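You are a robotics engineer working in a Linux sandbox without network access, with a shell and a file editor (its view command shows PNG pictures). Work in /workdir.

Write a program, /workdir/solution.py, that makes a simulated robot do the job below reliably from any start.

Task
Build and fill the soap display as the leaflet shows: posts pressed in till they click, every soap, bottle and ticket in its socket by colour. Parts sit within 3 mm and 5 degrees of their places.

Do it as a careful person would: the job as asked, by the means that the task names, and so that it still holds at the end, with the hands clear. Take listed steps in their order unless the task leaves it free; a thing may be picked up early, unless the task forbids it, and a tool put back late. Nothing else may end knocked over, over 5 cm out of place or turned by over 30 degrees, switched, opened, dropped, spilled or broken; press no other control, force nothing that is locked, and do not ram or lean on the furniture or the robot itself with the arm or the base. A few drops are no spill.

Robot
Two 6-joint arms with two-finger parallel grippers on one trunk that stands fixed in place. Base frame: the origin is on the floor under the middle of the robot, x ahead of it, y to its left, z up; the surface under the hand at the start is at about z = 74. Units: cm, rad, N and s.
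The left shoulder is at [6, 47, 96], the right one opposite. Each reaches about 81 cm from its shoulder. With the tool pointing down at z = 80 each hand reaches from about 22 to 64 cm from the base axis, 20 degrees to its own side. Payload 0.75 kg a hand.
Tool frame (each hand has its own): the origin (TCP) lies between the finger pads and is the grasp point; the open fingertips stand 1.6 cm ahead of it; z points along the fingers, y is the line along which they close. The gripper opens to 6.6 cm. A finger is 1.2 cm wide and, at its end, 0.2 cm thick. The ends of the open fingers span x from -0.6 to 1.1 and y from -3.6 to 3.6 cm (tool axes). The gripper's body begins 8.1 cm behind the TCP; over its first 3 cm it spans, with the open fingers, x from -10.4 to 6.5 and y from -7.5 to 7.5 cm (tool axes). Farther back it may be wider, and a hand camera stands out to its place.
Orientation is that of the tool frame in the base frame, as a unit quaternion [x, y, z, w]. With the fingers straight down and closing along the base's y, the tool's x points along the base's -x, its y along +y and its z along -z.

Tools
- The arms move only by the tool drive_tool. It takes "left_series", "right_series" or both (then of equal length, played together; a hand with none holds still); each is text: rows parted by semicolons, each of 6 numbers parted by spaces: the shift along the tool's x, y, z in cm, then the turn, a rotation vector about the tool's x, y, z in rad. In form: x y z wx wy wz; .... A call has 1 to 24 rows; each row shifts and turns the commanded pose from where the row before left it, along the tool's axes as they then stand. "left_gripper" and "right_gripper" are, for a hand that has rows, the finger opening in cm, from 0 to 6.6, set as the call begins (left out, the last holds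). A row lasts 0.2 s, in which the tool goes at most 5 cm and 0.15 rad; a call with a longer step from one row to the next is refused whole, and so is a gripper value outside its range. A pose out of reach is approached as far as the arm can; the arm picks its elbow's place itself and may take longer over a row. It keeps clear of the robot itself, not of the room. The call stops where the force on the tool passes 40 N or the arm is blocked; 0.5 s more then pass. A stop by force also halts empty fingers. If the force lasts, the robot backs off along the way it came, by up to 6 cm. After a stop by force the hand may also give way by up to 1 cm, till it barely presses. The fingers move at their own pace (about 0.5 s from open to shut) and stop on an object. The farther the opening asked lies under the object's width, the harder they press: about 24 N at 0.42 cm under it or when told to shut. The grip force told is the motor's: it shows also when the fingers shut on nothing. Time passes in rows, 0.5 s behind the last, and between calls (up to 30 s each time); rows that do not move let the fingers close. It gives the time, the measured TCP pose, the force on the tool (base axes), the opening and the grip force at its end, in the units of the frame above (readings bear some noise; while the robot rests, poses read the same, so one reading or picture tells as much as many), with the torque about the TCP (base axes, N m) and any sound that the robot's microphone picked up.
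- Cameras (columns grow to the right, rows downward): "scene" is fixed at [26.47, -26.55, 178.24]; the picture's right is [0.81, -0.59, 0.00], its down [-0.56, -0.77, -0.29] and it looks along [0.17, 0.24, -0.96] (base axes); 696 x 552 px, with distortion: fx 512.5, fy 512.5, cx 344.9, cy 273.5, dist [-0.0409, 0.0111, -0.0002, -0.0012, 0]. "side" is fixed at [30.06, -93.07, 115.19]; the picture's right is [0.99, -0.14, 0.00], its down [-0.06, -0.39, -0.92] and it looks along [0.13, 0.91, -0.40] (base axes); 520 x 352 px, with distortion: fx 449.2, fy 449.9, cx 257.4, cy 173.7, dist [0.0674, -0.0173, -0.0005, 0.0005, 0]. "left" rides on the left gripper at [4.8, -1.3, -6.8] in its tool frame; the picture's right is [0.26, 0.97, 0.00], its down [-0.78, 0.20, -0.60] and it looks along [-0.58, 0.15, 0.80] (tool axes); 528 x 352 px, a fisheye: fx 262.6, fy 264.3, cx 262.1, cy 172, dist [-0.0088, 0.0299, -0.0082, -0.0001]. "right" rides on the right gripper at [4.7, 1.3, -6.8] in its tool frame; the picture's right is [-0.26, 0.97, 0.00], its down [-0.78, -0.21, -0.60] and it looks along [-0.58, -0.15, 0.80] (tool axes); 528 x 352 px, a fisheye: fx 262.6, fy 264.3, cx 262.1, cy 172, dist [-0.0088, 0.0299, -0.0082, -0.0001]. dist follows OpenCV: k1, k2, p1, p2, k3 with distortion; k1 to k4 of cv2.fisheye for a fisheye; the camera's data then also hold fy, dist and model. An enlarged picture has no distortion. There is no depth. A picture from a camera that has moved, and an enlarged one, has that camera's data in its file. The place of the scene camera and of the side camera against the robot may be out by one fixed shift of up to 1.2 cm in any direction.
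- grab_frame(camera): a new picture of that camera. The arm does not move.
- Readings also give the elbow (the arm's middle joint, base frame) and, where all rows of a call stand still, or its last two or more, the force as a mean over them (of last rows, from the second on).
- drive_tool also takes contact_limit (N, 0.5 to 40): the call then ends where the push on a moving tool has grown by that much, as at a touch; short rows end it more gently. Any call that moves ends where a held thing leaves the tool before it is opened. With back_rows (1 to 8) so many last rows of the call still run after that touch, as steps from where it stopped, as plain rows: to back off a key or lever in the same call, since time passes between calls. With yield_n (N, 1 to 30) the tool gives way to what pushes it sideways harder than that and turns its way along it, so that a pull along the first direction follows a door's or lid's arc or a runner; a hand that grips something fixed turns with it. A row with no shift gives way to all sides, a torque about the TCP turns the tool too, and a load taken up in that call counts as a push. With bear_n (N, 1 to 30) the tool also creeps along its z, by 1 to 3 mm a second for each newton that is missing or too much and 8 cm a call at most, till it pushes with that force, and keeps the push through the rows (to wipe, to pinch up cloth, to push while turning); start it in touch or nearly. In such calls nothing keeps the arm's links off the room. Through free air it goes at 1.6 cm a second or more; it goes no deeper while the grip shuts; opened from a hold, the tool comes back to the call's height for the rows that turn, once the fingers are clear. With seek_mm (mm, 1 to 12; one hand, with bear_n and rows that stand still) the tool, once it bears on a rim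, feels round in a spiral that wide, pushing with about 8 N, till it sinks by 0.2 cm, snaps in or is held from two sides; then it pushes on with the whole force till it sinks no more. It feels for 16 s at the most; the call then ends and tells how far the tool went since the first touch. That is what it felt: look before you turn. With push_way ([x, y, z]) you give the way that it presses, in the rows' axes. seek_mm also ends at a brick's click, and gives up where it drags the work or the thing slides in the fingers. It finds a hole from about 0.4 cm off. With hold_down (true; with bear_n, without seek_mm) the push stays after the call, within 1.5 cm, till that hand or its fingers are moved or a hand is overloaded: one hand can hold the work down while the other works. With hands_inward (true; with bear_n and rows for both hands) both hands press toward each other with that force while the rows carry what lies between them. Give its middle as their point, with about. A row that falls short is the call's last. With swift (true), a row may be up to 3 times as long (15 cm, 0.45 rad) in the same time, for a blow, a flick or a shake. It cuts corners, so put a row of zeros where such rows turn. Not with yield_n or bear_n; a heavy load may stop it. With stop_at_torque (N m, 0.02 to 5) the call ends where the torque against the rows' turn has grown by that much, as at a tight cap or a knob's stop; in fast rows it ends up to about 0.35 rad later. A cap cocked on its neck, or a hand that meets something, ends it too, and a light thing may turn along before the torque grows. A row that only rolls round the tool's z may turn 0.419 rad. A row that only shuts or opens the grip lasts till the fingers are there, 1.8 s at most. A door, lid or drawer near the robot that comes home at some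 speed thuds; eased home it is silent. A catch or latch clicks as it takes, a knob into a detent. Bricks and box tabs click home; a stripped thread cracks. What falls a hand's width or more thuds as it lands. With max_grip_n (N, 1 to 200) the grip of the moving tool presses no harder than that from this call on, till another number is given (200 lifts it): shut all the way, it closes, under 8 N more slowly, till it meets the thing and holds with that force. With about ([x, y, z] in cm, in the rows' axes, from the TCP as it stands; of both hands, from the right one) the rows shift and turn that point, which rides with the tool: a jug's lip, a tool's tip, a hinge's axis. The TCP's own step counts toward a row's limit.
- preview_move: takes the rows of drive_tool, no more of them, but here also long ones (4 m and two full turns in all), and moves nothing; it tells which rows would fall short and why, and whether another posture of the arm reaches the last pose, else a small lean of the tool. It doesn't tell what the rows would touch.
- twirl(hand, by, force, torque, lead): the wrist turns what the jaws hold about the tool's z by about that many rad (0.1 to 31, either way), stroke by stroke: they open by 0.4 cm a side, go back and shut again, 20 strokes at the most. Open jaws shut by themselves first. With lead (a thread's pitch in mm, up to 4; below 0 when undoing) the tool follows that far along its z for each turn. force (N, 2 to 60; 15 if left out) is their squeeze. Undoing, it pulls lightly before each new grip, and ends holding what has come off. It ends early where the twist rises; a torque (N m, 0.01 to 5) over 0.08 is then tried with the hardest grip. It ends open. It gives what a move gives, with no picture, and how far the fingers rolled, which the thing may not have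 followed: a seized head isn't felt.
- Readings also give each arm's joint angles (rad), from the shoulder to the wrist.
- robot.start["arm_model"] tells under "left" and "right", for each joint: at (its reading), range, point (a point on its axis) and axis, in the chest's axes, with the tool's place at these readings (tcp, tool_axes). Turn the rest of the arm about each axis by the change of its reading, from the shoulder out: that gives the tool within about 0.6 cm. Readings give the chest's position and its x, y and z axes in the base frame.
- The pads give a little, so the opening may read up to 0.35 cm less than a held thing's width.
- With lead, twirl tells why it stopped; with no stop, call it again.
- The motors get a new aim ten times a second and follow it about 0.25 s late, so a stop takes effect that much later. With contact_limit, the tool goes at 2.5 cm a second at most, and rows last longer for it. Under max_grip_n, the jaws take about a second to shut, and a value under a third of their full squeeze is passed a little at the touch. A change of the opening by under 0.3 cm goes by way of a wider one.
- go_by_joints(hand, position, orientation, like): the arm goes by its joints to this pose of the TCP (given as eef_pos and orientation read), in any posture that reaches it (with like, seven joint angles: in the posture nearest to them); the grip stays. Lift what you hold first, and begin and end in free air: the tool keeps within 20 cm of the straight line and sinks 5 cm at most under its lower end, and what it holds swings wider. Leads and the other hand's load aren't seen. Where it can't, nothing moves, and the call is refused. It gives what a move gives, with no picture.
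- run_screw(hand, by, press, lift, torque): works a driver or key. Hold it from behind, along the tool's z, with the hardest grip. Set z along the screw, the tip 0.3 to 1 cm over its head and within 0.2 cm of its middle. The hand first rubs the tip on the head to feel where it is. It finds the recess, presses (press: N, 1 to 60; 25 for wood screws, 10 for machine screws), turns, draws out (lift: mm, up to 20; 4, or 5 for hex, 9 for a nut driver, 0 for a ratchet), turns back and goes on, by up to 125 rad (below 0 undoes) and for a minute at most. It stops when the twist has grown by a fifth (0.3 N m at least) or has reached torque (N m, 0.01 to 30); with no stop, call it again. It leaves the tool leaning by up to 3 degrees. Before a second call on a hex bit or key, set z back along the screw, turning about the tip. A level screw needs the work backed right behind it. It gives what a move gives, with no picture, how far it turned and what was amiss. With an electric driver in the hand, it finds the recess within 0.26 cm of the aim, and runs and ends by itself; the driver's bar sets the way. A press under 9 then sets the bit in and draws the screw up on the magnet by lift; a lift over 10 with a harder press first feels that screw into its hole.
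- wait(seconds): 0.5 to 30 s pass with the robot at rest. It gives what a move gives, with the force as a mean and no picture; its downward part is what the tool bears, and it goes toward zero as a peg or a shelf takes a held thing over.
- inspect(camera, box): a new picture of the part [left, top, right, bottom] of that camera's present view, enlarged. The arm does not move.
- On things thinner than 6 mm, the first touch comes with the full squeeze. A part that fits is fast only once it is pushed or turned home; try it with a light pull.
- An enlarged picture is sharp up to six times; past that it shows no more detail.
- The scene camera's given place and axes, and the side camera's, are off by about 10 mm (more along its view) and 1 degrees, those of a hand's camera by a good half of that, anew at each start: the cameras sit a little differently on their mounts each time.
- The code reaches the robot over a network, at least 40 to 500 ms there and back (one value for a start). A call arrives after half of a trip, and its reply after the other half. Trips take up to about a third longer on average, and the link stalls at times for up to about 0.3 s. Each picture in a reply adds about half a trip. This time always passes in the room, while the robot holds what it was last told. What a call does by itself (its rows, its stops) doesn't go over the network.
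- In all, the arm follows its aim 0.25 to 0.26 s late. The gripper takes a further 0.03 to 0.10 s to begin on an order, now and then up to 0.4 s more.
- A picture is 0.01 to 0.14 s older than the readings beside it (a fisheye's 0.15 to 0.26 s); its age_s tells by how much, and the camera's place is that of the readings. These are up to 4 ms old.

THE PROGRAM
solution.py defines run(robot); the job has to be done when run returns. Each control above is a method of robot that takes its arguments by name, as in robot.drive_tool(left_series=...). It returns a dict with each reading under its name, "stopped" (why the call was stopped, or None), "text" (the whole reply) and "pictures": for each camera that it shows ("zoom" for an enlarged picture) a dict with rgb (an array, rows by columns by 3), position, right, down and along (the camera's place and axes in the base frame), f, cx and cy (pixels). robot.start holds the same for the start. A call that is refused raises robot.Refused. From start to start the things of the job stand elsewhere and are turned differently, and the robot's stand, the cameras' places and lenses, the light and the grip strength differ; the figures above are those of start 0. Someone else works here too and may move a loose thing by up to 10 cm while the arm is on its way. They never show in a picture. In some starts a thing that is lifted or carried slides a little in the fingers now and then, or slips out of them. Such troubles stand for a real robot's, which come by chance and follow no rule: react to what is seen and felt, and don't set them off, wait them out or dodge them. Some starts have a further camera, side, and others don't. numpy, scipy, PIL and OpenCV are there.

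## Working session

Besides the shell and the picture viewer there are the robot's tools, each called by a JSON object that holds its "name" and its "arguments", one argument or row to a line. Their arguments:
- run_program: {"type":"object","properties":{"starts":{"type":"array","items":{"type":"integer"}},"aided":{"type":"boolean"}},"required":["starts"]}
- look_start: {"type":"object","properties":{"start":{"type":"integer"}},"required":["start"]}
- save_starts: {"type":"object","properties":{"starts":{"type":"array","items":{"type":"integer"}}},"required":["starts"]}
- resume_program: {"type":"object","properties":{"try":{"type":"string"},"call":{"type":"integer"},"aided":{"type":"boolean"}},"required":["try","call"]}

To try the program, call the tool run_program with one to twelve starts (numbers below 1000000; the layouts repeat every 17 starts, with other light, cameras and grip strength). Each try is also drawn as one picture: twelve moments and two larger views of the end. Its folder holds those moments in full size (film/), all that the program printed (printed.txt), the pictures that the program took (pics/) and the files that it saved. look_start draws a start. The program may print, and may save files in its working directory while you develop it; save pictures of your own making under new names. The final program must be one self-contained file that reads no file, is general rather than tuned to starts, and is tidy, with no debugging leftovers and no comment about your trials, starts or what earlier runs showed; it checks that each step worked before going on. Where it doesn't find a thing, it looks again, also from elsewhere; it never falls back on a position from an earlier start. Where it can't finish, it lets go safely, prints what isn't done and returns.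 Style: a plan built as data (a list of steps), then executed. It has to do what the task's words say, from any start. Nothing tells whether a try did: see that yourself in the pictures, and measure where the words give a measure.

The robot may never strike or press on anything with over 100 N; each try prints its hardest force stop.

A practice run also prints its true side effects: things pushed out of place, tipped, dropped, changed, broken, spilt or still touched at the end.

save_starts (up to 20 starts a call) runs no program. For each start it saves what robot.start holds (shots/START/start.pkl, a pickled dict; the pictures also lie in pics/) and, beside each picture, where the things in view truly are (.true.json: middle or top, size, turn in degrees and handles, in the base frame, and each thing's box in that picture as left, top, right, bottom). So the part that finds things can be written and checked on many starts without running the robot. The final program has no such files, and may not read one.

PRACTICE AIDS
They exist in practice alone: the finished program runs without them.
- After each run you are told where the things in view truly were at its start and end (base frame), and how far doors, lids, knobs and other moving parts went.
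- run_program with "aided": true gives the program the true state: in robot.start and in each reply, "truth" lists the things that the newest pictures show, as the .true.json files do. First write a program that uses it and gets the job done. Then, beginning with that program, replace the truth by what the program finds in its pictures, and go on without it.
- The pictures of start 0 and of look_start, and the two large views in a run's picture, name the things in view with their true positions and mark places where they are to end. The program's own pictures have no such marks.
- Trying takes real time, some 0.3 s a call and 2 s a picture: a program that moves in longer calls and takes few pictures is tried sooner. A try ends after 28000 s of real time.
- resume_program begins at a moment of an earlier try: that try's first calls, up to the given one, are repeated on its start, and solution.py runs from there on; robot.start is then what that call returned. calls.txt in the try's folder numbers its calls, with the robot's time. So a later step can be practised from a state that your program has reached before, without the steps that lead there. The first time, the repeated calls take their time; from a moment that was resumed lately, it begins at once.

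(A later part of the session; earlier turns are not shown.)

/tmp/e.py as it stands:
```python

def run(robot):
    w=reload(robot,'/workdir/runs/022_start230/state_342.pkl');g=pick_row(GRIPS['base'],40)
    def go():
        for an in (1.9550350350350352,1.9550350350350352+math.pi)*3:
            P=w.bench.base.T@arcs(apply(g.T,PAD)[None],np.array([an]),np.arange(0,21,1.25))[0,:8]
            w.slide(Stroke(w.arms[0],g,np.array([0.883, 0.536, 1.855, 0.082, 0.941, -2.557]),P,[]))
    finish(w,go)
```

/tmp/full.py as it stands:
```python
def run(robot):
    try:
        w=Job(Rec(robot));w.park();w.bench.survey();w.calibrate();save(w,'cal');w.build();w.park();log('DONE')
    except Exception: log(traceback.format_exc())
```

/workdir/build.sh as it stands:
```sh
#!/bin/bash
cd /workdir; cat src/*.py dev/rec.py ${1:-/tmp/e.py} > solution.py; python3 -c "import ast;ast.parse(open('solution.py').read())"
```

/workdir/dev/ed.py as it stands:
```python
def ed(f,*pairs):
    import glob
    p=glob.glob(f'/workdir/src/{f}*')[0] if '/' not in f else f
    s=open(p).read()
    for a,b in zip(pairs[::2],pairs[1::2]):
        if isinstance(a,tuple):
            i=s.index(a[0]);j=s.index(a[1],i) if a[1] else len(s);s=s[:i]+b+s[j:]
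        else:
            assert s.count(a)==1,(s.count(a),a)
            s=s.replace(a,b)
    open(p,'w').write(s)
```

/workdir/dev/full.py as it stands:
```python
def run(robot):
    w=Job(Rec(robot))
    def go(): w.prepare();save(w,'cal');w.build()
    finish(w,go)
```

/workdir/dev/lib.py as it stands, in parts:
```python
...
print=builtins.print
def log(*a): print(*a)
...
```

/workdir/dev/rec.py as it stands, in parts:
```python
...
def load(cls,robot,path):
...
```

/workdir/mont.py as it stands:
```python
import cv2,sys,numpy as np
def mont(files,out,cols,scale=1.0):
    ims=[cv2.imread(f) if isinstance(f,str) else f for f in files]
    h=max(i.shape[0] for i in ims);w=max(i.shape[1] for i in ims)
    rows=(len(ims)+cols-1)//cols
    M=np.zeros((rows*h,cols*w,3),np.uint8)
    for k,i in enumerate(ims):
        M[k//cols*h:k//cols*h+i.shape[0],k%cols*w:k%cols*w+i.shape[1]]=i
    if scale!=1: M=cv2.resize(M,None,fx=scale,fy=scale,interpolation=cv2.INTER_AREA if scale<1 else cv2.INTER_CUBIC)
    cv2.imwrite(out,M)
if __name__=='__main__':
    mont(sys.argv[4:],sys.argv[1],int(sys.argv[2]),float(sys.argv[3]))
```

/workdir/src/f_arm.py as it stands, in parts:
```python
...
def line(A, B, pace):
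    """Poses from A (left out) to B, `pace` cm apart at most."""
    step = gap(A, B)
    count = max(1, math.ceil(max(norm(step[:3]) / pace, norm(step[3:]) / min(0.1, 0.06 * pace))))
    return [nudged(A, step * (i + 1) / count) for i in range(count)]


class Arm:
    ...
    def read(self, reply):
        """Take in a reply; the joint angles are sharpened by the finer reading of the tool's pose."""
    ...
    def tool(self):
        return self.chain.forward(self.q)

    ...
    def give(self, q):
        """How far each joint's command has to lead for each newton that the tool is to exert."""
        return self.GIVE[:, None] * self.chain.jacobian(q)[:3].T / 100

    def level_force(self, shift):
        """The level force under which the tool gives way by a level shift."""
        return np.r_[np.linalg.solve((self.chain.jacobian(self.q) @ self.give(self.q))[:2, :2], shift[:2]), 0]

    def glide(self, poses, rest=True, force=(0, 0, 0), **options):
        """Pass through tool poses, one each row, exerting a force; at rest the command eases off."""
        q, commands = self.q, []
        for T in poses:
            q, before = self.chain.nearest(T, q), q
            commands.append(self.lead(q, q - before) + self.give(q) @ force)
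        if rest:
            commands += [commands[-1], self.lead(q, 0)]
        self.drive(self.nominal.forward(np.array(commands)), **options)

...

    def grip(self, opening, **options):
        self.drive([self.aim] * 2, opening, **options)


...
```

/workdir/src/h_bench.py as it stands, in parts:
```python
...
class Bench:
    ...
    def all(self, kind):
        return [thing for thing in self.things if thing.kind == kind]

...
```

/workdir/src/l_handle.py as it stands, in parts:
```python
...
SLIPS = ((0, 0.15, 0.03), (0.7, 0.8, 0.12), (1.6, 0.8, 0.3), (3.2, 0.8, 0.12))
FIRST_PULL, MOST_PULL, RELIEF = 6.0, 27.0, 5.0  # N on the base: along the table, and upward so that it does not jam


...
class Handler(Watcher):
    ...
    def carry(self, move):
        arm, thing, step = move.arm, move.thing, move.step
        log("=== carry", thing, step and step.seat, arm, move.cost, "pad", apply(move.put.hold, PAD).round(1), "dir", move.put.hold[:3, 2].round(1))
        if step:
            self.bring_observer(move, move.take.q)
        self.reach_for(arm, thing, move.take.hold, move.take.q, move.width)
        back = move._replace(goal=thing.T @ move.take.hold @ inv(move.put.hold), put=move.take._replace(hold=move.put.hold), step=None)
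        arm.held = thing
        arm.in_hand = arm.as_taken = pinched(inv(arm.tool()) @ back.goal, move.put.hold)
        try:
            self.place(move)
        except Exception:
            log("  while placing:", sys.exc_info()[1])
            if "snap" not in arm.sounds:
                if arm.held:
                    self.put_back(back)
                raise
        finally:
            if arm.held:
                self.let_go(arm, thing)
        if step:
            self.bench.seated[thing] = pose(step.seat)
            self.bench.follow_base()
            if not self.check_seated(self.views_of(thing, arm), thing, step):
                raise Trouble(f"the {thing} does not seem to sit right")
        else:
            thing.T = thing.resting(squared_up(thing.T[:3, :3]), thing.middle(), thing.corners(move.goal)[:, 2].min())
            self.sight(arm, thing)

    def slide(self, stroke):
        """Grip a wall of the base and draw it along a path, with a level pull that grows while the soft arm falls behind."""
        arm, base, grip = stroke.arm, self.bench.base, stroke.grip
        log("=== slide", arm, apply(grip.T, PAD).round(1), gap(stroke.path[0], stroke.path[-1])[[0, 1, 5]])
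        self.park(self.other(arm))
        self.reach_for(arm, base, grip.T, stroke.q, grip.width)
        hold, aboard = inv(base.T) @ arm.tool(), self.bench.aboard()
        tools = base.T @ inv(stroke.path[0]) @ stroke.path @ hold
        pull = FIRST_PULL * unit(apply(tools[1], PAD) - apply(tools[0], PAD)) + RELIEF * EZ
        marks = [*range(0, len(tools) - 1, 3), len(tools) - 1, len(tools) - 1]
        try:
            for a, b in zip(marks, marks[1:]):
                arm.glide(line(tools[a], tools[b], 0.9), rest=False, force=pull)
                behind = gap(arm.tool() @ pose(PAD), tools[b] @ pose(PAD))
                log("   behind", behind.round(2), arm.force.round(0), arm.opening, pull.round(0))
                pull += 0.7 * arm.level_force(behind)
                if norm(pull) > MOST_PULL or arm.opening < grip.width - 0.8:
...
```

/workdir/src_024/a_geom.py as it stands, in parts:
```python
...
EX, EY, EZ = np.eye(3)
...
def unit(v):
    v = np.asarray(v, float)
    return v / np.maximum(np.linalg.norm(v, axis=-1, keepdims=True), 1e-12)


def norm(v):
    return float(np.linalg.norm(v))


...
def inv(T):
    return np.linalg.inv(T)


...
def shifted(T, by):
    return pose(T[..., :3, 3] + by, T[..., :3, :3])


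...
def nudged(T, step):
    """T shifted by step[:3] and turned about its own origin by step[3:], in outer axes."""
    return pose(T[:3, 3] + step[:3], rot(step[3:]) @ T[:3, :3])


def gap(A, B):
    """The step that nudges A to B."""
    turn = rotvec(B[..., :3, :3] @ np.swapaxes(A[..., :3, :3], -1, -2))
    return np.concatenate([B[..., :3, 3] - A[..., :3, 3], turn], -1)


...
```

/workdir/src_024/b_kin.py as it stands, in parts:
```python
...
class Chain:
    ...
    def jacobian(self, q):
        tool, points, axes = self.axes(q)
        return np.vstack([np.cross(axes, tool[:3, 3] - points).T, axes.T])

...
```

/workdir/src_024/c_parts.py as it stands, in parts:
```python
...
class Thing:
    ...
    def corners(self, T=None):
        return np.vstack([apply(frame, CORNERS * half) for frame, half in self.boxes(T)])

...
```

{"name": "resume_program", "arguments": {
  "try": "022_start230",
  "call": 342
}}

```text
start 230: the program ran to its end; ended at 615 s after 53 calls; force stops 1, the hardest at 40 N; side effects: none; picture: runs/027_start230/film.png
truly, at the start (base frame, cm): display base middle [49.8, 3.4, 75.1], turned 98.0 degrees; shelf support middle [34.9, -37.8, 74.6], turned 76.0 degrees; shelf support middle [50.4, -34.8, 74.6], turned 117.0 degrees; bottle shelf middle [31.8, -0.5, 74.9], turned 77.0 degrees; header board middle [58.0, -28.0, 77.9], turned -90.0 degrees; pink soap box middle [56.5, 28.2, 77.3], turned 82.0 degrees; pink price ticket middle [36.7, 22.5, 76.1], turned -90.0 degrees; yellow soap box middle [29.7, 43.5, 77.3], turned -19.0 degrees; yellow price ticket middle [48.1, 22.5, 76.1], turned -90.0 degrees; green soap box middle [41.2, 31.9, 77.3], turned -130.0 degrees; green price ticket middle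 [40.5, 22.5, 76.1], turned -90.0 degrees; blue soap box middle [30.4, 29.2, 77.3], turned 166.0 degrees; blue price ticket middle [32.9, 22.5, 76.1], turned -90.0 degrees; purple soap box middle [49.8, 30.2, 77.3], turned -51.0 degrees; purple price ticket middle [44.3, 22.5, 76.1], turned -90.0 degrees; orange hand wash bottle middle [44.6, 39.7, 78.6], turned -80.0 degrees
truly, at the end (base frame, cm): display base middle [36.5, -2.0, 75.1], turned 176.0 degrees; shelf support middle [24.0, -3.6, 78.9], turned -4.0 degrees; shelf support middle [48.5, -5.5, 79.0], turned 176.0 degrees; bottle shelf middle [36.2, -4.5, 82.6], turned 176.0 degrees; header board middle [58.0, -28.0, 77.9], turned -90.0 degrees; pink soap box middle [56.5, 28.2, 77.3], turned 82.0 degrees; pink price ticket middle [36.7, 22.5, 76.1], turned -90.0 degrees; yellow soap box middle [29.7, 43.5, 77.3], turned -19.0 degrees; yellow price ticket middle [48.1, 22.5, 76.1], turned -90.0 degrees; green soap box middle [41.2, 31.9, 77.3], turned -130.0 degrees; green price ticket middle [40.5, 22.5, 76.1], turned -90.0 degrees; blue soap box middle [30.4, 29.2, 77.3], turned 166.0 degrees; blue price ticket middle [32.9, 22.5, 76.1], turned -90.0 degrees; purple soap box middle [49.8, 30.2, 77.3], turned -51.0 degrees; purple price ticket middle [44.3, 22.5, 76.1], turned -90.0 degrees; orange hand wash bottle middle [44.6, 39.7, 78.6], turned -80.0 degrees
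```

```bash
cd /workdir; cat $(ls -d runs/* | tail -1)/log.txt | grep -v "sight\|shut" | cut -c1-140 | head -50
```

```text
[342 0] === slide left arm [11.2 -6.2 -0.3] [ 2.487 -8.323  0.416]
[351 551]    behind [ 0.62 -1.83  0.02 -0.04 -0.03  0.01] [-13.  31.  13.] 3.96 [-1. -6.  5.]
[352 554]    behind [ 1.02  1.25 -0.46  0.03  0.    0.  ] [-10.  14.  -3.] 3.92 [  4. -20.   5.]
[353 555]    behind [ 0.71  0.6  -0.17  0.02  0.01  0.02] [-10.  13.  -4.] 3.9 [  8. -12.   5.]
[354 556]    behind [ 0.59  0.55 -0.14  0.02  0.01  0.02] [-10.   7.  -3.] 3.9 [10. -8.  5.]
[360 562]   slid: to plan [-0.755 -0.84  -0.029] to felt [-0.269 -0.075 -0.007] 0.94
[360 562] === slide left arm [11.2 -6.2 -0.3] [-2.244  8.392 -0.416]
[370 578]    behind [-0.55 -0.04 -0.04 -0.    0.01  0.  ] [  7. -14. -11.] 3.92 [-1.  6.  5.]
[371 580]    behind [-0.18  0.35 -0.11  0.01  0.   -0.  ] [  9. -13.  -5.] 3.9 [-4.  6.  5.]
[372 581]    behind [ 0.15  0.09 -0.11  0.   -0.   -0.  ] [  8. -13.   1.] 3.9 [-5.  9.  5.]
[373 582]    behind [ 0.15  0.07 -0.12  0.   -0.   -0.  ] [-1. -3.  2.] 3.9 [-4. 10.  5.]
[379 588]   slid: to plan [-0.101 -0.003  0.002] to felt [-0.045 -0.086 -0.006] 0.957
[379 588] === slide left arm [11.2 -6.2 -0.3] [ 2.258 -8.388  0.416]
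[388 602]    behind [ 0.73 -0.3  -0.01 -0.01 -0.02  0.  ] [-9. 16.  2.] 3.9 [-1. -6.  5.]
[389 604]    behind [ 1.4  -0.78  0.04 -0.02 -0.02  0.04] [-15.  30.   8.] 3.98 [ 3. -9.  5.]
[390 606]   !! drive_tool stopped in row 2 (left hand): the force on the tool passed its limit at 40 N (the readings are from after the stop
[392 609] Traceback (most recent call last):
  File "solution.py", line 2494, in finish
    try: fn()
         ~~^^
  File "solution.py", line 2505, in go
    w.slide(Stroke(w.arms[0],g,np.array([0.883, 0.536, 1.855, 0.082, 0.941, -2.557]),P,[]))
    ~~~~~~~^^^^^^^^^^^^^^^^^^^^^^^^^^^^^^^^^^^^^^^^^^^^^^^^^^^^^^^^^^^^^^^^^^^^^^^^^^^^^^^^
  File "solution.py", line 2256, in slide
    arm.glide(line(tools[a], tools[b], 0.9), rest=False, force=pull)
    ~~~~~~~~~^^^^^^^^^^^^^^^^^^^^^^^^^^^^^^^^^^^^^^^^^^^^^^^^^^^^^^^
  File "solution.py", line 954, in glide
    self.drive(self.nominal.forward(np.array(commands)), **options)
    ~~~~~~~~~~^^^^^^^^^^^^^^^^^^^^^^^^^^^^^^^^^^^^^^^^^^^^^^^^^^^^^
  File "solution.py", line 936, in drive
    self.heard(self.robot.drive_tool(**{f"{self.side}_series": ";".join(rows[first:first + 24])}, **options))
    ~~~~~~~~~~^^^^^^^^^^^^^^^^^^^^^^^^^^^^^^^^^^^^^^^^^^^^^^^^^^^^^^^^^^^^^^^^^^^^^^^^^^^^^^^^^^^^^^^^^^^^^^^
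  File "solution.py", line 859, in heard
    raise Trouble(f"the {self} was stopped ({reply['stopped']})")
<run_path>.Trouble: the left arm was stopped (stopped in row 2 (left hand): the force on the tool passed its limit at 40 N (the readings are

[395 615] DONE; undone: [('white', 'post'), ('white', 'post'), ('teal', 'header'), ('orange', 'bottle'), ('white', 'bottle'), ('white', 'bot
```

```bash
cd /workdir && cat > /tmp/s2.py <<'E'
exec(open('/workdir/dev/lib.py').read())
import re
R=[]
for f in sorted(glob.glob('/workdir/runs/02[0-3]_start*/log.txt')):
    d=os.path.dirname(f);t=open(f).read()
    for m in re.finditer(r'\[(\d+) \d+\] === slide (\w+) arm \[(.*?)\] \[(.*?)\]',t):
        blk=t[m.end():].split('===')[0]
        B=[(np.array(x[1].split(),float),np.array(x[2].split(),float)) for x in re.finditer(r'behind \[(.*?)\] \[(.*?)\]',blk)]
        try: w=load(Job,None,f'{d}/state_{m[1]}.pkl')
        except Exception: continue
        if len(B)<2: continue
        g=np.array(m[4].split(),float);edge=w.bench.all('stand')[0].T[0,3]-33;b=w.bench.base
        for i,(be,F) in enumerate(B[:-1]):
            s=(i+1)/(len(B)-1);T=nudged(b.T,np.r_[g[:2],0,0,0,g[2]]*s)
            R.append((np.hypot(*F[:2]),F[2],edge-b.corners(T)[:,0].min(),len(w.bench.seated)))
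A=np.array(R);A=A[A[:,3]<=3]
for lo,hi in((-50,-5),(-5,0),(0,2),(2,10)):
    for a,b in((-30,-3),(-3,3),(3,7),(7,30)):
        s=(A[:,2]>=lo)&(A[:,2]<hi)&(A[:,1]>=a)&(A[:,1]<b)
        if s.any(): print('overhang',lo,hi,'z',a,b,'n',s.sum(),'Fh mean %.1f max %.1f'%(A[s,0].mean(),A[s,0].max()))
E
python3 /tmp/s2.py
```

```text
overhang -50 -5 z -30 -3 n 22 Fh mean 13.3 max 17.1
overhang -50 -5 z -3 3 n 16 Fh mean 11.0 max 19.3
overhang -50 -5 z 3 7 n 14 Fh mean 16.4 max 23.7
overhang -50 -5 z 7 30 n 5 Fh mean 17.6 max 24.5
overhang -5 0 z -30 -3 n 19 Fh mean 16.6 max 22.8
overhang -5 0 z -3 3 n 28 Fh mean 14.4 max 26.6
overhang -5 0 z 3 7 n 29 Fh mean 16.2 max 23.9
overhang -5 0 z 7 30 n 10 Fh mean 20.1 max 28.4
overhang 0 2 z -30 -3 n 14 Fh mean 19.1 max 23.7
overhang 0 2 z -3 3 n 13 Fh mean 15.4 max 19.6
overhang 0 2 z 3 7 n 12 Fh mean 18.6 max 27.7
overhang 0 2 z 7 30 n 5 Fh mean 22.4 max 33.6
overhang 2 10 z -30 -3 n 5 Fh mean 17.8 max 20.6
overhang 2 10 z -3 3 n 9 Fh mean 16.8 max 20.1
overhang 2 10 z 3 7 n 5 Fh mean 23.6 max 27.7
overhang 2 10 z 7 30 n 3 Fh mean 25.3 max 28.7
```

```bash
cd /workdir && cat > /tmp/e5.py <<'E'
exec(open('dev/ed.py').read())
ed('l_',('''        tools = base.T @ inv(stroke.path[0]) @ stroke.path @ hold
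''','''        finally:
            R = about_z'''),'''        try:
            arm.drag(base.T @ inv(stroke.path[0]) @ stroke.path @ hold)
''','FIRST_PULL, MOST_PULL, RELIEF = 6.0, 27.0, 5.0  # N on the base: along the table, and upward so that it does not jam\n','',
'draw it along a path, with a level pull that grows while the soft arm falls behind.','draw it along a path.')
ed('f_',('''    def level_force(self''','''    def glide('''),'',
'''    def grip(self, opening''','''    def drag(self, poses):
        """Draw a gripped thing through level poses. Left behind, the soft arm would press it down and jam it; so the
        aim waits for the tool, which bears some of the weight and pulls harder instead."""
        opening, force = self.opening, 6 * unit(gap(poses[0], poses[1])[:3]) + 4 * EZ
        for before, T in zip(poses, [*poses[1:], poses[-1]]):
            for start in (before, T, T, T):
                self.glide(line(start, T, 0.9), rest=False, force=force)
                behind, compliance = gap(self.tool(), T)[:2], self.chain.jacobian(self.q) @ self.give(self.q)
                log("   behind", gap(self.tool(), T).round(2), self.force.round(0), self.opening, force.round(0))
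                force[:2] += 0.5 * np.linalg.solve(compliance[:2, :2], behind)
                if norm(force) > 28 or self.opening < opening - 0.8:
                    return
                if behind @ unit(force[:2]) < 0.7:
                    break

    def grip(self, opening''')
ed('l_','''stroke.path @ hold)
''','''stroke.path @ hold)
            arm.glide([arm.tool()])
''')
E
python3 /tmp/e5.py; grep -n "def unit" -A3 src/a_geom.py; ./build.sh /tmp/e.py
```

```text
21:def unit(v):
22-    v = np.asarray(v, float)
23-    return v / np.maximum(np.linalg.norm(v, axis=-1, keepdims=True), 1e-12)
24-
```

{"name": "resume_program", "arguments": {
  "try": "022_start230",
  "call": 342
}}

```text
start 230: the program ran to its end; ended at 715 s after 139 calls; force stops 0; side effects: none; picture: runs/028_start230/film.png
truly, at the start (base frame, cm): display base middle [49.8, 3.4, 75.1], turned 98.0 degrees; shelf support middle [34.9, -37.8, 74.6], turned 76.0 degrees; shelf support middle [50.4, -34.8, 74.6], turned 117.0 degrees; bottle shelf middle [31.8, -0.5, 74.9], turned 77.0 degrees; header board middle [58.0, -28.0, 77.9], turned -90.0 degrees; pink soap box middle [56.5, 28.2, 77.3], turned 82.0 degrees; pink price ticket middle [36.7, 22.5, 76.1], turned -90.0 degrees; yellow soap box middle [29.7, 43.5, 77.3], turned -19.0 degrees; yellow price ticket middle [48.1, 22.5, 76.1], turned -90.0 degrees; green soap box middle [41.2, 31.9, 77.3], turned -130.0 degrees; green price ticket middle [40.5, 22.5, 76.1], turned -90.0 degrees; blue soap box middle [30.4, 29.2, 77.3], turned 166.0 degrees; blue price ticket middle [32.9, 22.5, 76.1], turned -90.0 degrees; purple soap box middle [49.8, 30.2, 77.3], turned -51.0 degrees; purple price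 ticket middle [44.3, 22.5, 76.1], turned -90.0 degrees; orange hand wash bottle middle [44.6, 39.7, 78.6], turned -80.0 degrees
truly, at the end (base frame, cm): display base middle [36.1, 8.5, 75.1], turned 154.0 degrees; shelf support middle [23.9, 11.5, 78.9], turned -26.0 degrees; shelf support middle [46.1, 0.8, 79.0], turned 154.0 degrees; bottle shelf middle [35.0, 6.2, 82.6], turned 154.0 degrees; header board middle [58.0, -28.0, 77.9], turned -90.0 degrees; pink soap box middle [56.5, 28.2, 77.3], turned 82.0 degrees; pink price ticket middle [36.7, 22.5, 76.1], turned -90.0 degrees; yellow soap box middle [29.7, 43.5, 77.3], turned -19.0 degrees; yellow price ticket middle [48.1, 22.5, 76.1], turned -90.0 degrees; green soap box middle [41.2, 31.9, 77.3], turned -130.0 degrees; green price ticket middle [40.5, 22.5, 76.1], turned -90.0 degrees; blue soap box middle [30.4, 29.2, 77.3], turned 166.0 degrees; blue price ticket middle [32.9, 22.5, 76.1], turned -90.0 degrees; purple soap box middle [49.8, 30.2, 77.3], turned -51.0 degrees; purple price ticket middle [44.3, 22.5, 76.1], turned -90.0 degrees; orange hand wash bottle middle [44.6, 39.7, 78.6], turned -80.0 degrees
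```

```bash
cd /workdir; cat $(ls -d runs/* | tail -1)/log.txt | grep -v "sight\|shut" | cut -c1-120 | head -70
```

```text
[342 0] === slide left arm [11.2 -6.2 -0.3] [ 2.487 -8.323  0.416]
[351 551]    behind [ 0.43 -0.5  -0.02 -0.01 -0.02  0.01] [-8. 16.  3.] 3.9 [-1. -6.  4.]
[352 552]    behind [ 0.37 -1.01 -0.01 -0.02 -0.02  0.02] [-12.  22.   3.] 3.92 [ 1. -9.  4.]
[353 553]    behind [ 0.62 -0.4   0.03 -0.01 -0.01  0.  ] [-13.  22.   5.] 3.9 [  3. -14.   4.]
[354 554]    behind [ 0.47  0.64 -0.21  0.02  0.01 -0.  ] [-8. 13. -3.] 3.9 [  6. -17.   4.]
[355 555]    behind [ 0.26  0.47 -0.16  0.02  0.01  0.01] [-10.  12.  -3.] 3.9 [  8. -13.   4.]
[356 557]    behind [ 0.2   0.35 -0.04  0.02  0.01  0.01] [-10.  14.  -1.] 3.9 [  8. -11.   4.]
[357 558]    behind [ 0.08  0.26 -0.07  0.01  0.01  0.01] [-10.  14.  -1.] 3.92 [ 9. -9.  4.]
[358 559]    behind [ 0.11  0.02 -0.07  0.01  0.01  0.01] [-11.  14.   0.] 3.9 [ 9. -8.  4.]
[359 560]    behind [ 0.11  0.09 -0.06  0.01  0.    0.01] [-12.  13.  -3.] 3.9 [ 9. -8.  4.]
[365 567]   slid: to plan [-0.202 -0.23  -0.012] to felt [-0.261 -0.115 -0.007] 0.932
[365 567] === slide left arm [11.2 -6.2 -0.3] [-2.39   8.352 -0.416]
[375 581]    behind [-0.31 -0.02 -0.01  0.    0.01  0.  ] [  9. -16.  -7.] 3.9 [-1.  6.  4.]
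[376 582]    behind [-0.47  0.02 -0.04  0.    0.    0.  ] [  8. -15.  -6.] 3.9 [-2.  6.  4.]
[377 584]    behind [-0.35  0.14 -0.06  0.    0.   -0.  ] [  9. -14.  -4.] 3.9 [-4.  7.  4.]
[378 585]    behind [-0.1  -0.14 -0.06  0.    0.    0.  ] [  8. -13.  -6.] 3.92 [-5.  8.  4.]
[379 586]    behind [ 0.07  0.05 -0.07 -0.   -0.   -0.  ] [ 10. -13.  -2.] 3.92 [-6.  7.  4.]
[380 588]    behind [ 0.2   0.26 -0.08  0.    0.   -0.  ] [  8. -14.  -0.] 3.9 [-5.  7.  4.]
[381 589]    behind [ 0.23  0.1  -0.09  0.    0.   -0.  ] [  9. -14.  -3.] 3.9 [-5.  9.  4.]
[382 590]    behind [ 0.21  0.05 -0.08  0.   -0.    0.  ] [ 2. -5.  2.] 3.9 [-4.  9.  4.]
[388 596]   slid: to plan [-0.194 -0.08   0.   ] to felt [-0.028 -0.148 -0.004] 0.958
[388 596] === slide left arm [11.2 -6.2 -0.3] [ 2.392 -8.351  0.416]
[397 609]    behind [ 0.41 -0.45 -0.01 -0.01 -0.02  0.  ] [-8. 15.  2.] 3.9 [-1. -6.  4.]
[398 610]    behind [ 0.47 -0.06 -0.03 -0.   -0.01 -0.  ] [-9. 14. -3.] 3.9 [ 1. -8.  4.]
[399 612]    behind [ 0.7  -0.5  -0.01 -0.01 -0.02  0.01] [-12.  20.   4.] 3.9 [ 3. -9.  4.]
[400 612]    behind [ 0.7  -0.48 -0.01 -0.01 -0.02  0.01] [-11.  15.   3.] 3.9 [  6. -12.   4.]
[401 613]    behind [ 0.7  -0.47 -0.   -0.01 -0.02  0.01] [-16.  20.   3.] 3.9 [ 10. -15.   4.]
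[402 614]    behind [ 0.68 -0.41  0.01 -0.01 -0.01  0.01] [-17.  23.   5.] 3.9 [ 13. -18.   4.]
[403 616]    behind [-0.59  0.95 -0.66  0.04  0.03  0.01] [-10.  12.  -4.] 3.93 [ 16. -20.   4.]
[404 617]    behind [-0.12  0.72 -0.33  0.03  0.02  0.01] [-8.  9. -4.] 3.92 [ 13. -15.   4.]
[405 618]    behind [-0.03  0.49 -0.25  0.02  0.01  0.01] [-10.  13.  -2.] 3.92 [ 12. -11.   4.]
[406 620]    behind [-0.08  0.2  -0.23  0.01  0.01  0.02] [-11.  15.   2.] 3.92 [11. -8.  4.]
[407 620]    behind [-0.09  0.23 -0.23  0.01  0.01  0.02] [-7.  9.  2.] 3.9 [11. -7.  4.]
[413 626]   slid: to plan [-0.176 -0.548 -0.027] to felt [-0.338 -0.262 -0.017] 0.95
[413 626] === slide left arm [11.2 -6.2 -0.3] [-2.162  8.413 -0.416]
[422 640]    behind [-0.28  0.25 -0.02  0.    0.01 -0.  ] [  7. -14.  -6.] 3.9 [-1.  6.  4.]
[423 641]    behind [-0.32 -0.03 -0.04  0.    0.01  0.  ] [  9. -14.  -8.] 3.9 [-2.  8.  4.]
[424 642]    behind [-0.24  0.05 -0.06 -0.    0.01  0.  ] [  8. -15.  -1.] 3.9 [-3.  8.  4.]
[425 644]    behind [-0.17  0.03 -0.08 -0.    0.   -0.  ] [  8. -13.  -3.] 3.92 [-4.  8.  4.]
[426 645]    behind [ 0.04  0.1  -0.09  0.    0.   -0.  ] [  8. -13.  -1.] 3.9 [-5.  9.  4.]
[427 646]    behind [ 0.06  0.29 -0.08 -0.    0.   -0.  ] [  7. -14.  -0.] 3.9 [-5.  9.  4.]
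[428 647]    behind [-0.06 -0.02 -0.08 -0.   -0.    0.01] [  9. -14.  -1.] 3.9 [-5. 11.  4.]
[429 648]    behind [-0.05 -0.05 -0.07 -0.   -0.    0.01] [ 10. -14.   1.] 3.9 [-5. 10.  4.]
[435 655]   slid: to plan [ 0.098  0.122 -0.002] to felt [ 0.044  0.03  -0.001] 0.967
[435 655] === slide left arm [11.2 -6.2 -0.3] [ 2.144 -8.418  0.416]
[444 668]    behind [ 0.3  -0.49  0.01 -0.01 -0.01  0.01] [-3. 12.  5.] 3.9 [-2. -6.  4.]
[445 670]    behind [ 0.48 -0.25  0.01 -0.   -0.01  0.  ] [-8. 16.  2.] 3.9 [ 0. -8.  4.]
[446 671]    behind [ 0.73 -0.33  0.02 -0.01 -0.01  0.01] [-12.  19.   4.] 3.9 [  2. -10.   4.]
[447 672]    behind [ 1.15 -0.3   0.04 -0.01 -0.02  0.01] [-16.  23.   2.] 3.9 [  6. -12.   4.]
[448 673]    behind [ 1.13 -0.25  0.04 -0.01 -0.02  0.02] [-18.  22.   5.] 3.9 [ 11. -15.   4.]
[449 674]    behind [ 0.92 -0.17  0.03 -0.01 -0.01  0.02] [-19.  24.   2.] 3.92 [ 16. -17.   4.]
[450 675]    behind [ 0.82 -0.14  0.02 -0.01 -0.    0.02] [-18.  21.   3.] 3.92 [ 19. -19.   4.]
[456 681]   slid: to plan [-2.553  3.236 -0.227] to felt [-0.337 -0.28  -0.026] 0.966
[456 681] === slide left arm [11.2 -6.2 -0.3] [-0.192  8.685 -0.416]
[466 696]    behind [-0.38  0.18  0.01  0.    0.01 -0.  ] [  7. -14.  -7.] 3.9 [1. 6. 4.]
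[467 697]    behind [-0.25  0.08 -0.01  0.    0.01 -0.  ] [  8. -12.  -6.] 3.9 [-1.  7.  4.]
[468 698]    behind [-0.07  0.09 -0.02  0.    0.01 -0.01] [  8. -14.  -0.] 3.9 [-2.  8.  4.]
[469 700]    behind [ 0.    0.27 -0.04  0.    0.   -0.01] [  7. -15.  -0.] 3.9 [-2.  8.  4.]
[470 701]    behind [ 0.02  0.11 -0.02 -0.    0.   -0.  ] [  7. -13.  -0.] 3.9 [-3. 10.  4.]
[471 702]    behind [ 0.68  1.23 -0.04  0.01  0.   -0.01] [  5. -23.  -3.] 3.95 [-2. 10.  4.]
[472 703]    behind [ 0.69  1.2  -0.05  0.01  0.   -0.  ] [  5. -28.  -7.] 3.95 [ 1. 16.  4.]
[473 704]    behind [ 0.7   1.19 -0.05  0.01  0.    0.  ] [  2. -29.  -7.] 3.95 [ 4. 23.  4.]
[479 710]   slid: to plan [-0.374 -2.078  0.1  ] to felt [0.462 0.234 0.037] 0.959
[481 715] DONE; undone: [('white', 'post'), ('white', 'post'), ('teal', 'header'), ('orange', 'bottle'), ('white', 'bott
```

```bash
cd /workdir && cat > /tmp/e6.py <<'E'
exec(open('dev/ed.py').read())
ed('f_',('''    def drag(self''','''    def grip(self'''),'''    def drag(self, poses):
        """Draw a gripped thing over the table; where it sticks, the aim waits while the tool lifts and pulls harder."""
        opening, pull = self.opening, 6 * unit(gap(poses[0], poses[1])[:2])
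        for before, T in zip(poses, [*poses[1:], poses[-1]]):
            for start, lift in ((before, 4), (T, 7), (T, 10), (T, 12)):
                self.glide(line(start, T, 0.9), rest=False, force=(*pull, lift))
                behind, compliance = gap(self.tool(), T)[:2], self.chain.jacobian(self.q) @ self.give(self.q)
                log("   behind", gap(self.tool(), T).round(2), self.force.round(0), self.opening, pull.round(0), lift)
                pull += 0.5 * np.linalg.solve(compliance[:2, :2], behind)
                if norm(pull) > 27 or self.opening < opening - 0.8:
                    return
                if behind @ unit(pull) < 0.7:
                    break

''')
ed('l_','''            arm.glide([arm.tool()])
''','''            arm.glide([shifted(arm.tool(), gap(arm.tool(), base.T @ hold)[2] * EZ)])
''')
E
python3 /tmp/e6.py; sed -i 's/)\*3:/)*4:/; s/\[0,:8\]/[0,:8 if an<3 else 7]/' /tmp/e.py; sed -i 's/\[0,:8 if an<3 else 7\]/[0,:8 if an<3 and w.bench.base.T[1,3]>3 else 7]/' /tmp/e.py; ./build.sh /tmp/e.py
```

```text
(no output)
```

{"name": "resume_program", "arguments": {
  "try": "022_start230",
  "call": 342
}}

```text
start 230: the program ran to its end; ended at 772 s after 182 calls; force stops 0; side effects: none; picture: runs/029_start230/film.png
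truly, at the start (base frame, cm): display base middle [49.8, 3.4, 75.1], turned 98.0 degrees; shelf support middle [34.9, -37.8, 74.6], turned 76.0 degrees; shelf support middle [50.4, -34.8, 74.6], turned 117.0 degrees; bottle shelf middle [31.8, -0.5, 74.9], turned 77.0 degrees; header board middle [58.0, -28.0, 77.9], turned -90.0 degrees; pink soap box middle [56.5, 28.2, 77.3], turned 82.0 degrees; pink price ticket middle [36.7, 22.5, 76.1], turned -90.0 degrees; yellow soap box middle [29.7, 43.5, 77.3], turned -19.0 degrees; yellow price ticket middle [48.1, 22.5, 76.1], turned -90.0 degrees; green soap box middle [41.2, 31.9, 77.3], turned -130.0 degrees; green price ticket middle [40.5, 22.5, 76.1], turned -90.0 degrees; blue soap box middle [30.4, 29.2, 77.3], turned 166.0 degrees; blue price ticket middle [32.9, 22.5, 76.1], turned -90.0 degrees; purple soap box middle [49.8, 30.2, 77.3], turned -51.0 degrees; purple price ticket middle [44.3, 22.5, 76.1], turned -90.0 degrees; orange hand wash bottle middle [44.6, 39.7, 78.6], turned -80.0 degrees
truly, at the end (base frame, cm): display base middle [37.1, 2.1, 75.1], turned 167.0 degrees; shelf support middle [24.5, 2.4, 78.9], turned -13.0 degrees; shelf support middle [48.5, -3.3, 79.0], turned 167.0 degrees; bottle shelf middle [36.4, -0.5, 82.6], turned 167.0 degrees; header board middle [58.0, -28.0, 77.9], turned -90.0 degrees; pink soap box middle [56.5, 28.2, 77.3], turned 82.0 degrees; pink price ticket middle [36.7, 22.5, 76.1], turned -90.0 degrees; yellow soap box middle [29.7, 43.5, 77.3], turned -19.0 degrees; yellow price ticket middle [48.1, 22.5, 76.1], turned -90.0 degrees; green soap box middle [41.2, 31.9, 77.3], turned -130.0 degrees; green price ticket middle [40.5, 22.5, 76.1],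 turned -90.0 degrees; blue soap box middle [30.4, 29.2, 77.3], turned 166.0 degrees; blue price ticket middle [32.9, 22.5, 76.1], turned -90.0 degrees; purple soap box middle [49.8, 30.2, 77.3], turned -51.0 degrees; purple price ticket middle [44.3, 22.5, 76.1], turned -90.0 degrees; orange hand wash bottle middle [44.6, 39.7, 78.6], turned -80.0 degrees
```

```bash
cd /workdir; cat $(ls -d runs/* | tail -1)/log.txt | grep -v "sight\|shut" | grep -B1 -A1 -v "behind.* 4$" | cut -c1-120 | head -70
```

```text
[342 0] === slide left arm [11.2 -6.2 -0.3] [ 2.487 -8.323  0.416]
[352 552]    behind [ 0.47 -0.38  0.   -0.01 -0.01  0.  ] [-8. 14.  2.] 3.9 [-1. -6.] 4
[353 553]    behind [ 0.58 -0.58  0.03 -0.01 -0.01  0.01] [-8. 16.  4.] 3.92 [ 1. -8.] 4
[354 554]    behind [ 0.59 -0.55  0.05 -0.01 -0.01  0.01] [-11.  17.   3.] 3.9 [  4. -11.] 7
[355 555]    behind [ 0.29  0.18 -0.15  0.01  0.   -0.  ] [-9. 10. -6.] 3.93 [  7. -15.] 10
[356 556]    behind [ 0.03  0.47 -0.08  0.02  0.01 -0.  ] [-10.  12.  -4.] 3.9 [  8. -14.] 4
--
[361 562]    behind [ 0.11  0.12 -0.09  0.01  0.01  0.  ] [-11.  14.  -2.] 3.9 [10. -9.] 4
[367 569]   slid: to plan [-0.098 -0.149 -0.005] to felt [-0.21  -0.064 -0.006] 0.917
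[367 569] === slide left arm [11.2 -6.2 -0.3] [-2.311  7.093 -0.357]
[376 582]    behind [-0.27  0.13  0.03  0.    0.01  0.  ] [  7. -15.  -6.] 3.9 [-1.  6.] 4
--
[382 589]    behind [ 0.26  0.02 -0.07 -0.    0.    0.  ] [ 0. -2. -0.] 3.9 [-4.  8.] 4
[388 596]   slid: to plan [-0.272 -0.054 -0.003] to felt [-0.065 -0.13  -0.004] 0.963
[388 596] === slide left arm [11.2 -6.2 -0.3] [ 2.913 -8.184  0.416]
[397 609]    behind [ 0.39 -0.35 -0.02 -0.01 -0.01  0.  ] [-7. 16.  4.] 3.9 [-1. -6.] 4
[398 610]    behind [ 0.7  -0.56 -0.01 -0.02 -0.02  0.01] [-12.  22.   6.] 3.9 [ 1. -8.] 4
[399 611]    behind [ 0.71 -0.52 -0.   -0.02 -0.02  0.01] [-14.  20.   4.] 3.9 [  4. -11.] 7
[400 612]    behind [ 0.71 -0.26 -0.05 -0.01 -0.01  0.01] [-15.  19.  -3.] 3.92 [  8. -15.] 10
[401 613]    behind [ 1.1   0.03 -0.03 -0.   -0.01  0.03] [-17.  25.   1.] 3.92 [ 11. -16.] 4
[402 614]    behind [ 0.92  0.15 -0.07 -0.   -0.    0.03] [-18.  21.  -1.] 3.93 [ 15. -17.] 7
[403 615]    behind [ 0.1  -0.27 -0.02  0.    0.01  0.04] [-18.  27.   2.] 4.1 [ 19. -17.] 4
--
[407 620]    behind [-0.3   0.23 -0.26  0.01  0.02  0.03] [-9. 11.  2.] 4.04 [13. -8.] 4
[413 626]   slid: to plan [-0.75  -1.638 -0.122] to felt [-1.115 -1.228 -0.098] 0.924
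[413 626] === slide left arm [11.2 -6.2 -0.3] [-1.844  7.229 -0.357]
[422 639]    behind [-0.38  0.19 -0.01 -0.    0.01 -0.  ] [  8. -16.  -7.] 3.9 [-0.  6.] 4
--
[428 647]    behind [ 0.14  0.22 -0.09 -0.    0.   -0.  ] [  7. -14.   0.] 3.9 [-4. 10.] 4
[434 653]   slid: to plan [-0.093 -0.167  0.002] to felt [-0.038 -0.035 -0.002] 0.964
[434 653] === slide left arm [11.2 -6.2 -0.3] [ 2.416 -8.344  0.416]
[443 666]    behind [ 0.44 -0.24 -0.02 -0.01 -0.01 -0.  ] [-8. 16.  3.] 3.9 [-1. -6.] 4
[444 668]    behind [ 0.23 -1.24  0.03 -0.03 -0.02  0.02] [-12.  29.   9.] 3.93 [ 1. -7.] 4
[445 669]    behind [ 0.58  0.49 -0.09  0.01 -0.   -0.01] [-8. 12. -4.] 3.9 [  3. -14.] 7
[446 670]    behind [ 0.51  0.29 -0.    0.01  0.    0.  ] [-8. 14. -2.] 3.9 [  5. -12.] 4
--
[451 676]    behind [ 0.05  0.14 -0.02  0.01  0.01  0.01] [-9. 13. -1.] 3.9 [ 9. -8.] 4
[457 682]   slid: to plan [-0.141 -0.176 -0.011] to felt [-0.171 -0.059 -0.006] 0.87
[457 682] === slide left arm [11.2 -6.2 -0.3] [-2.21   7.125 -0.357]
[466 695]    behind [-0.42  0.07  0.01  0.    0.    0.  ] [  9. -16.  -7.] 3.9 [-1.  6.] 4
--
[472 703]    behind [ 0.17  0.1  -0.03 -0.   -0.   -0.  ] [  8. -14.   0.] 3.9 [-5. 10.] 4
[478 709]   slid: to plan [-0.068 -0.002  0.003] to felt [ 0.06   0.015 -0.003] 0.952
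[478 709] === slide left arm [11.2 -6.2 -0.3] [ 2.229 -7.119  0.357]
[487 722]    behind [ 0.21 -0.45  0.01 -0.01 -0.01  0.01] [-8. 16.  5.] 3.92 [-1. -6.] 4
--
[493 730]    behind [ 0.33  0.19  0.02  0.01 -0.    0.  ] [-13.  18.   0.] 3.9 [ 8. -9.] 4
[499 736]   slid: to plan [-0.287 -0.004  0.005] to felt [-0.117  0.045  0.   ] 0.878
[499 736] === slide left arm [11.2 -6.2 -0.3] [-2.262  7.109 -0.357]
[509 751]    behind [-0.33  0.17  0.02  0.    0.01  0.  ] [  9. -16.  -8.] 3.9 [-1.  6.] 4
--
[515 759]    behind [ 0.01  0.01 -0.03 -0.01  0.    0.  ] [  9. -15.   1.] 3.9 [-6. 11.] 4
[521 765]   slid: to plan [ 0.042  0.001 -0.   ] to felt [ 0.008 -0.07  -0.004] 0.967
[524 772] DONE; undone: [('white', 'post'), ('white', 'post'), ('teal', 'header'), ('orange', 'bottle'), ('white', 'bott
```

```bash
cd /workdir && python3 dev/strip.py && ./build.sh dev/full.py
```

```text
never used set()
undefined set()
2364 lines; longest 138
```

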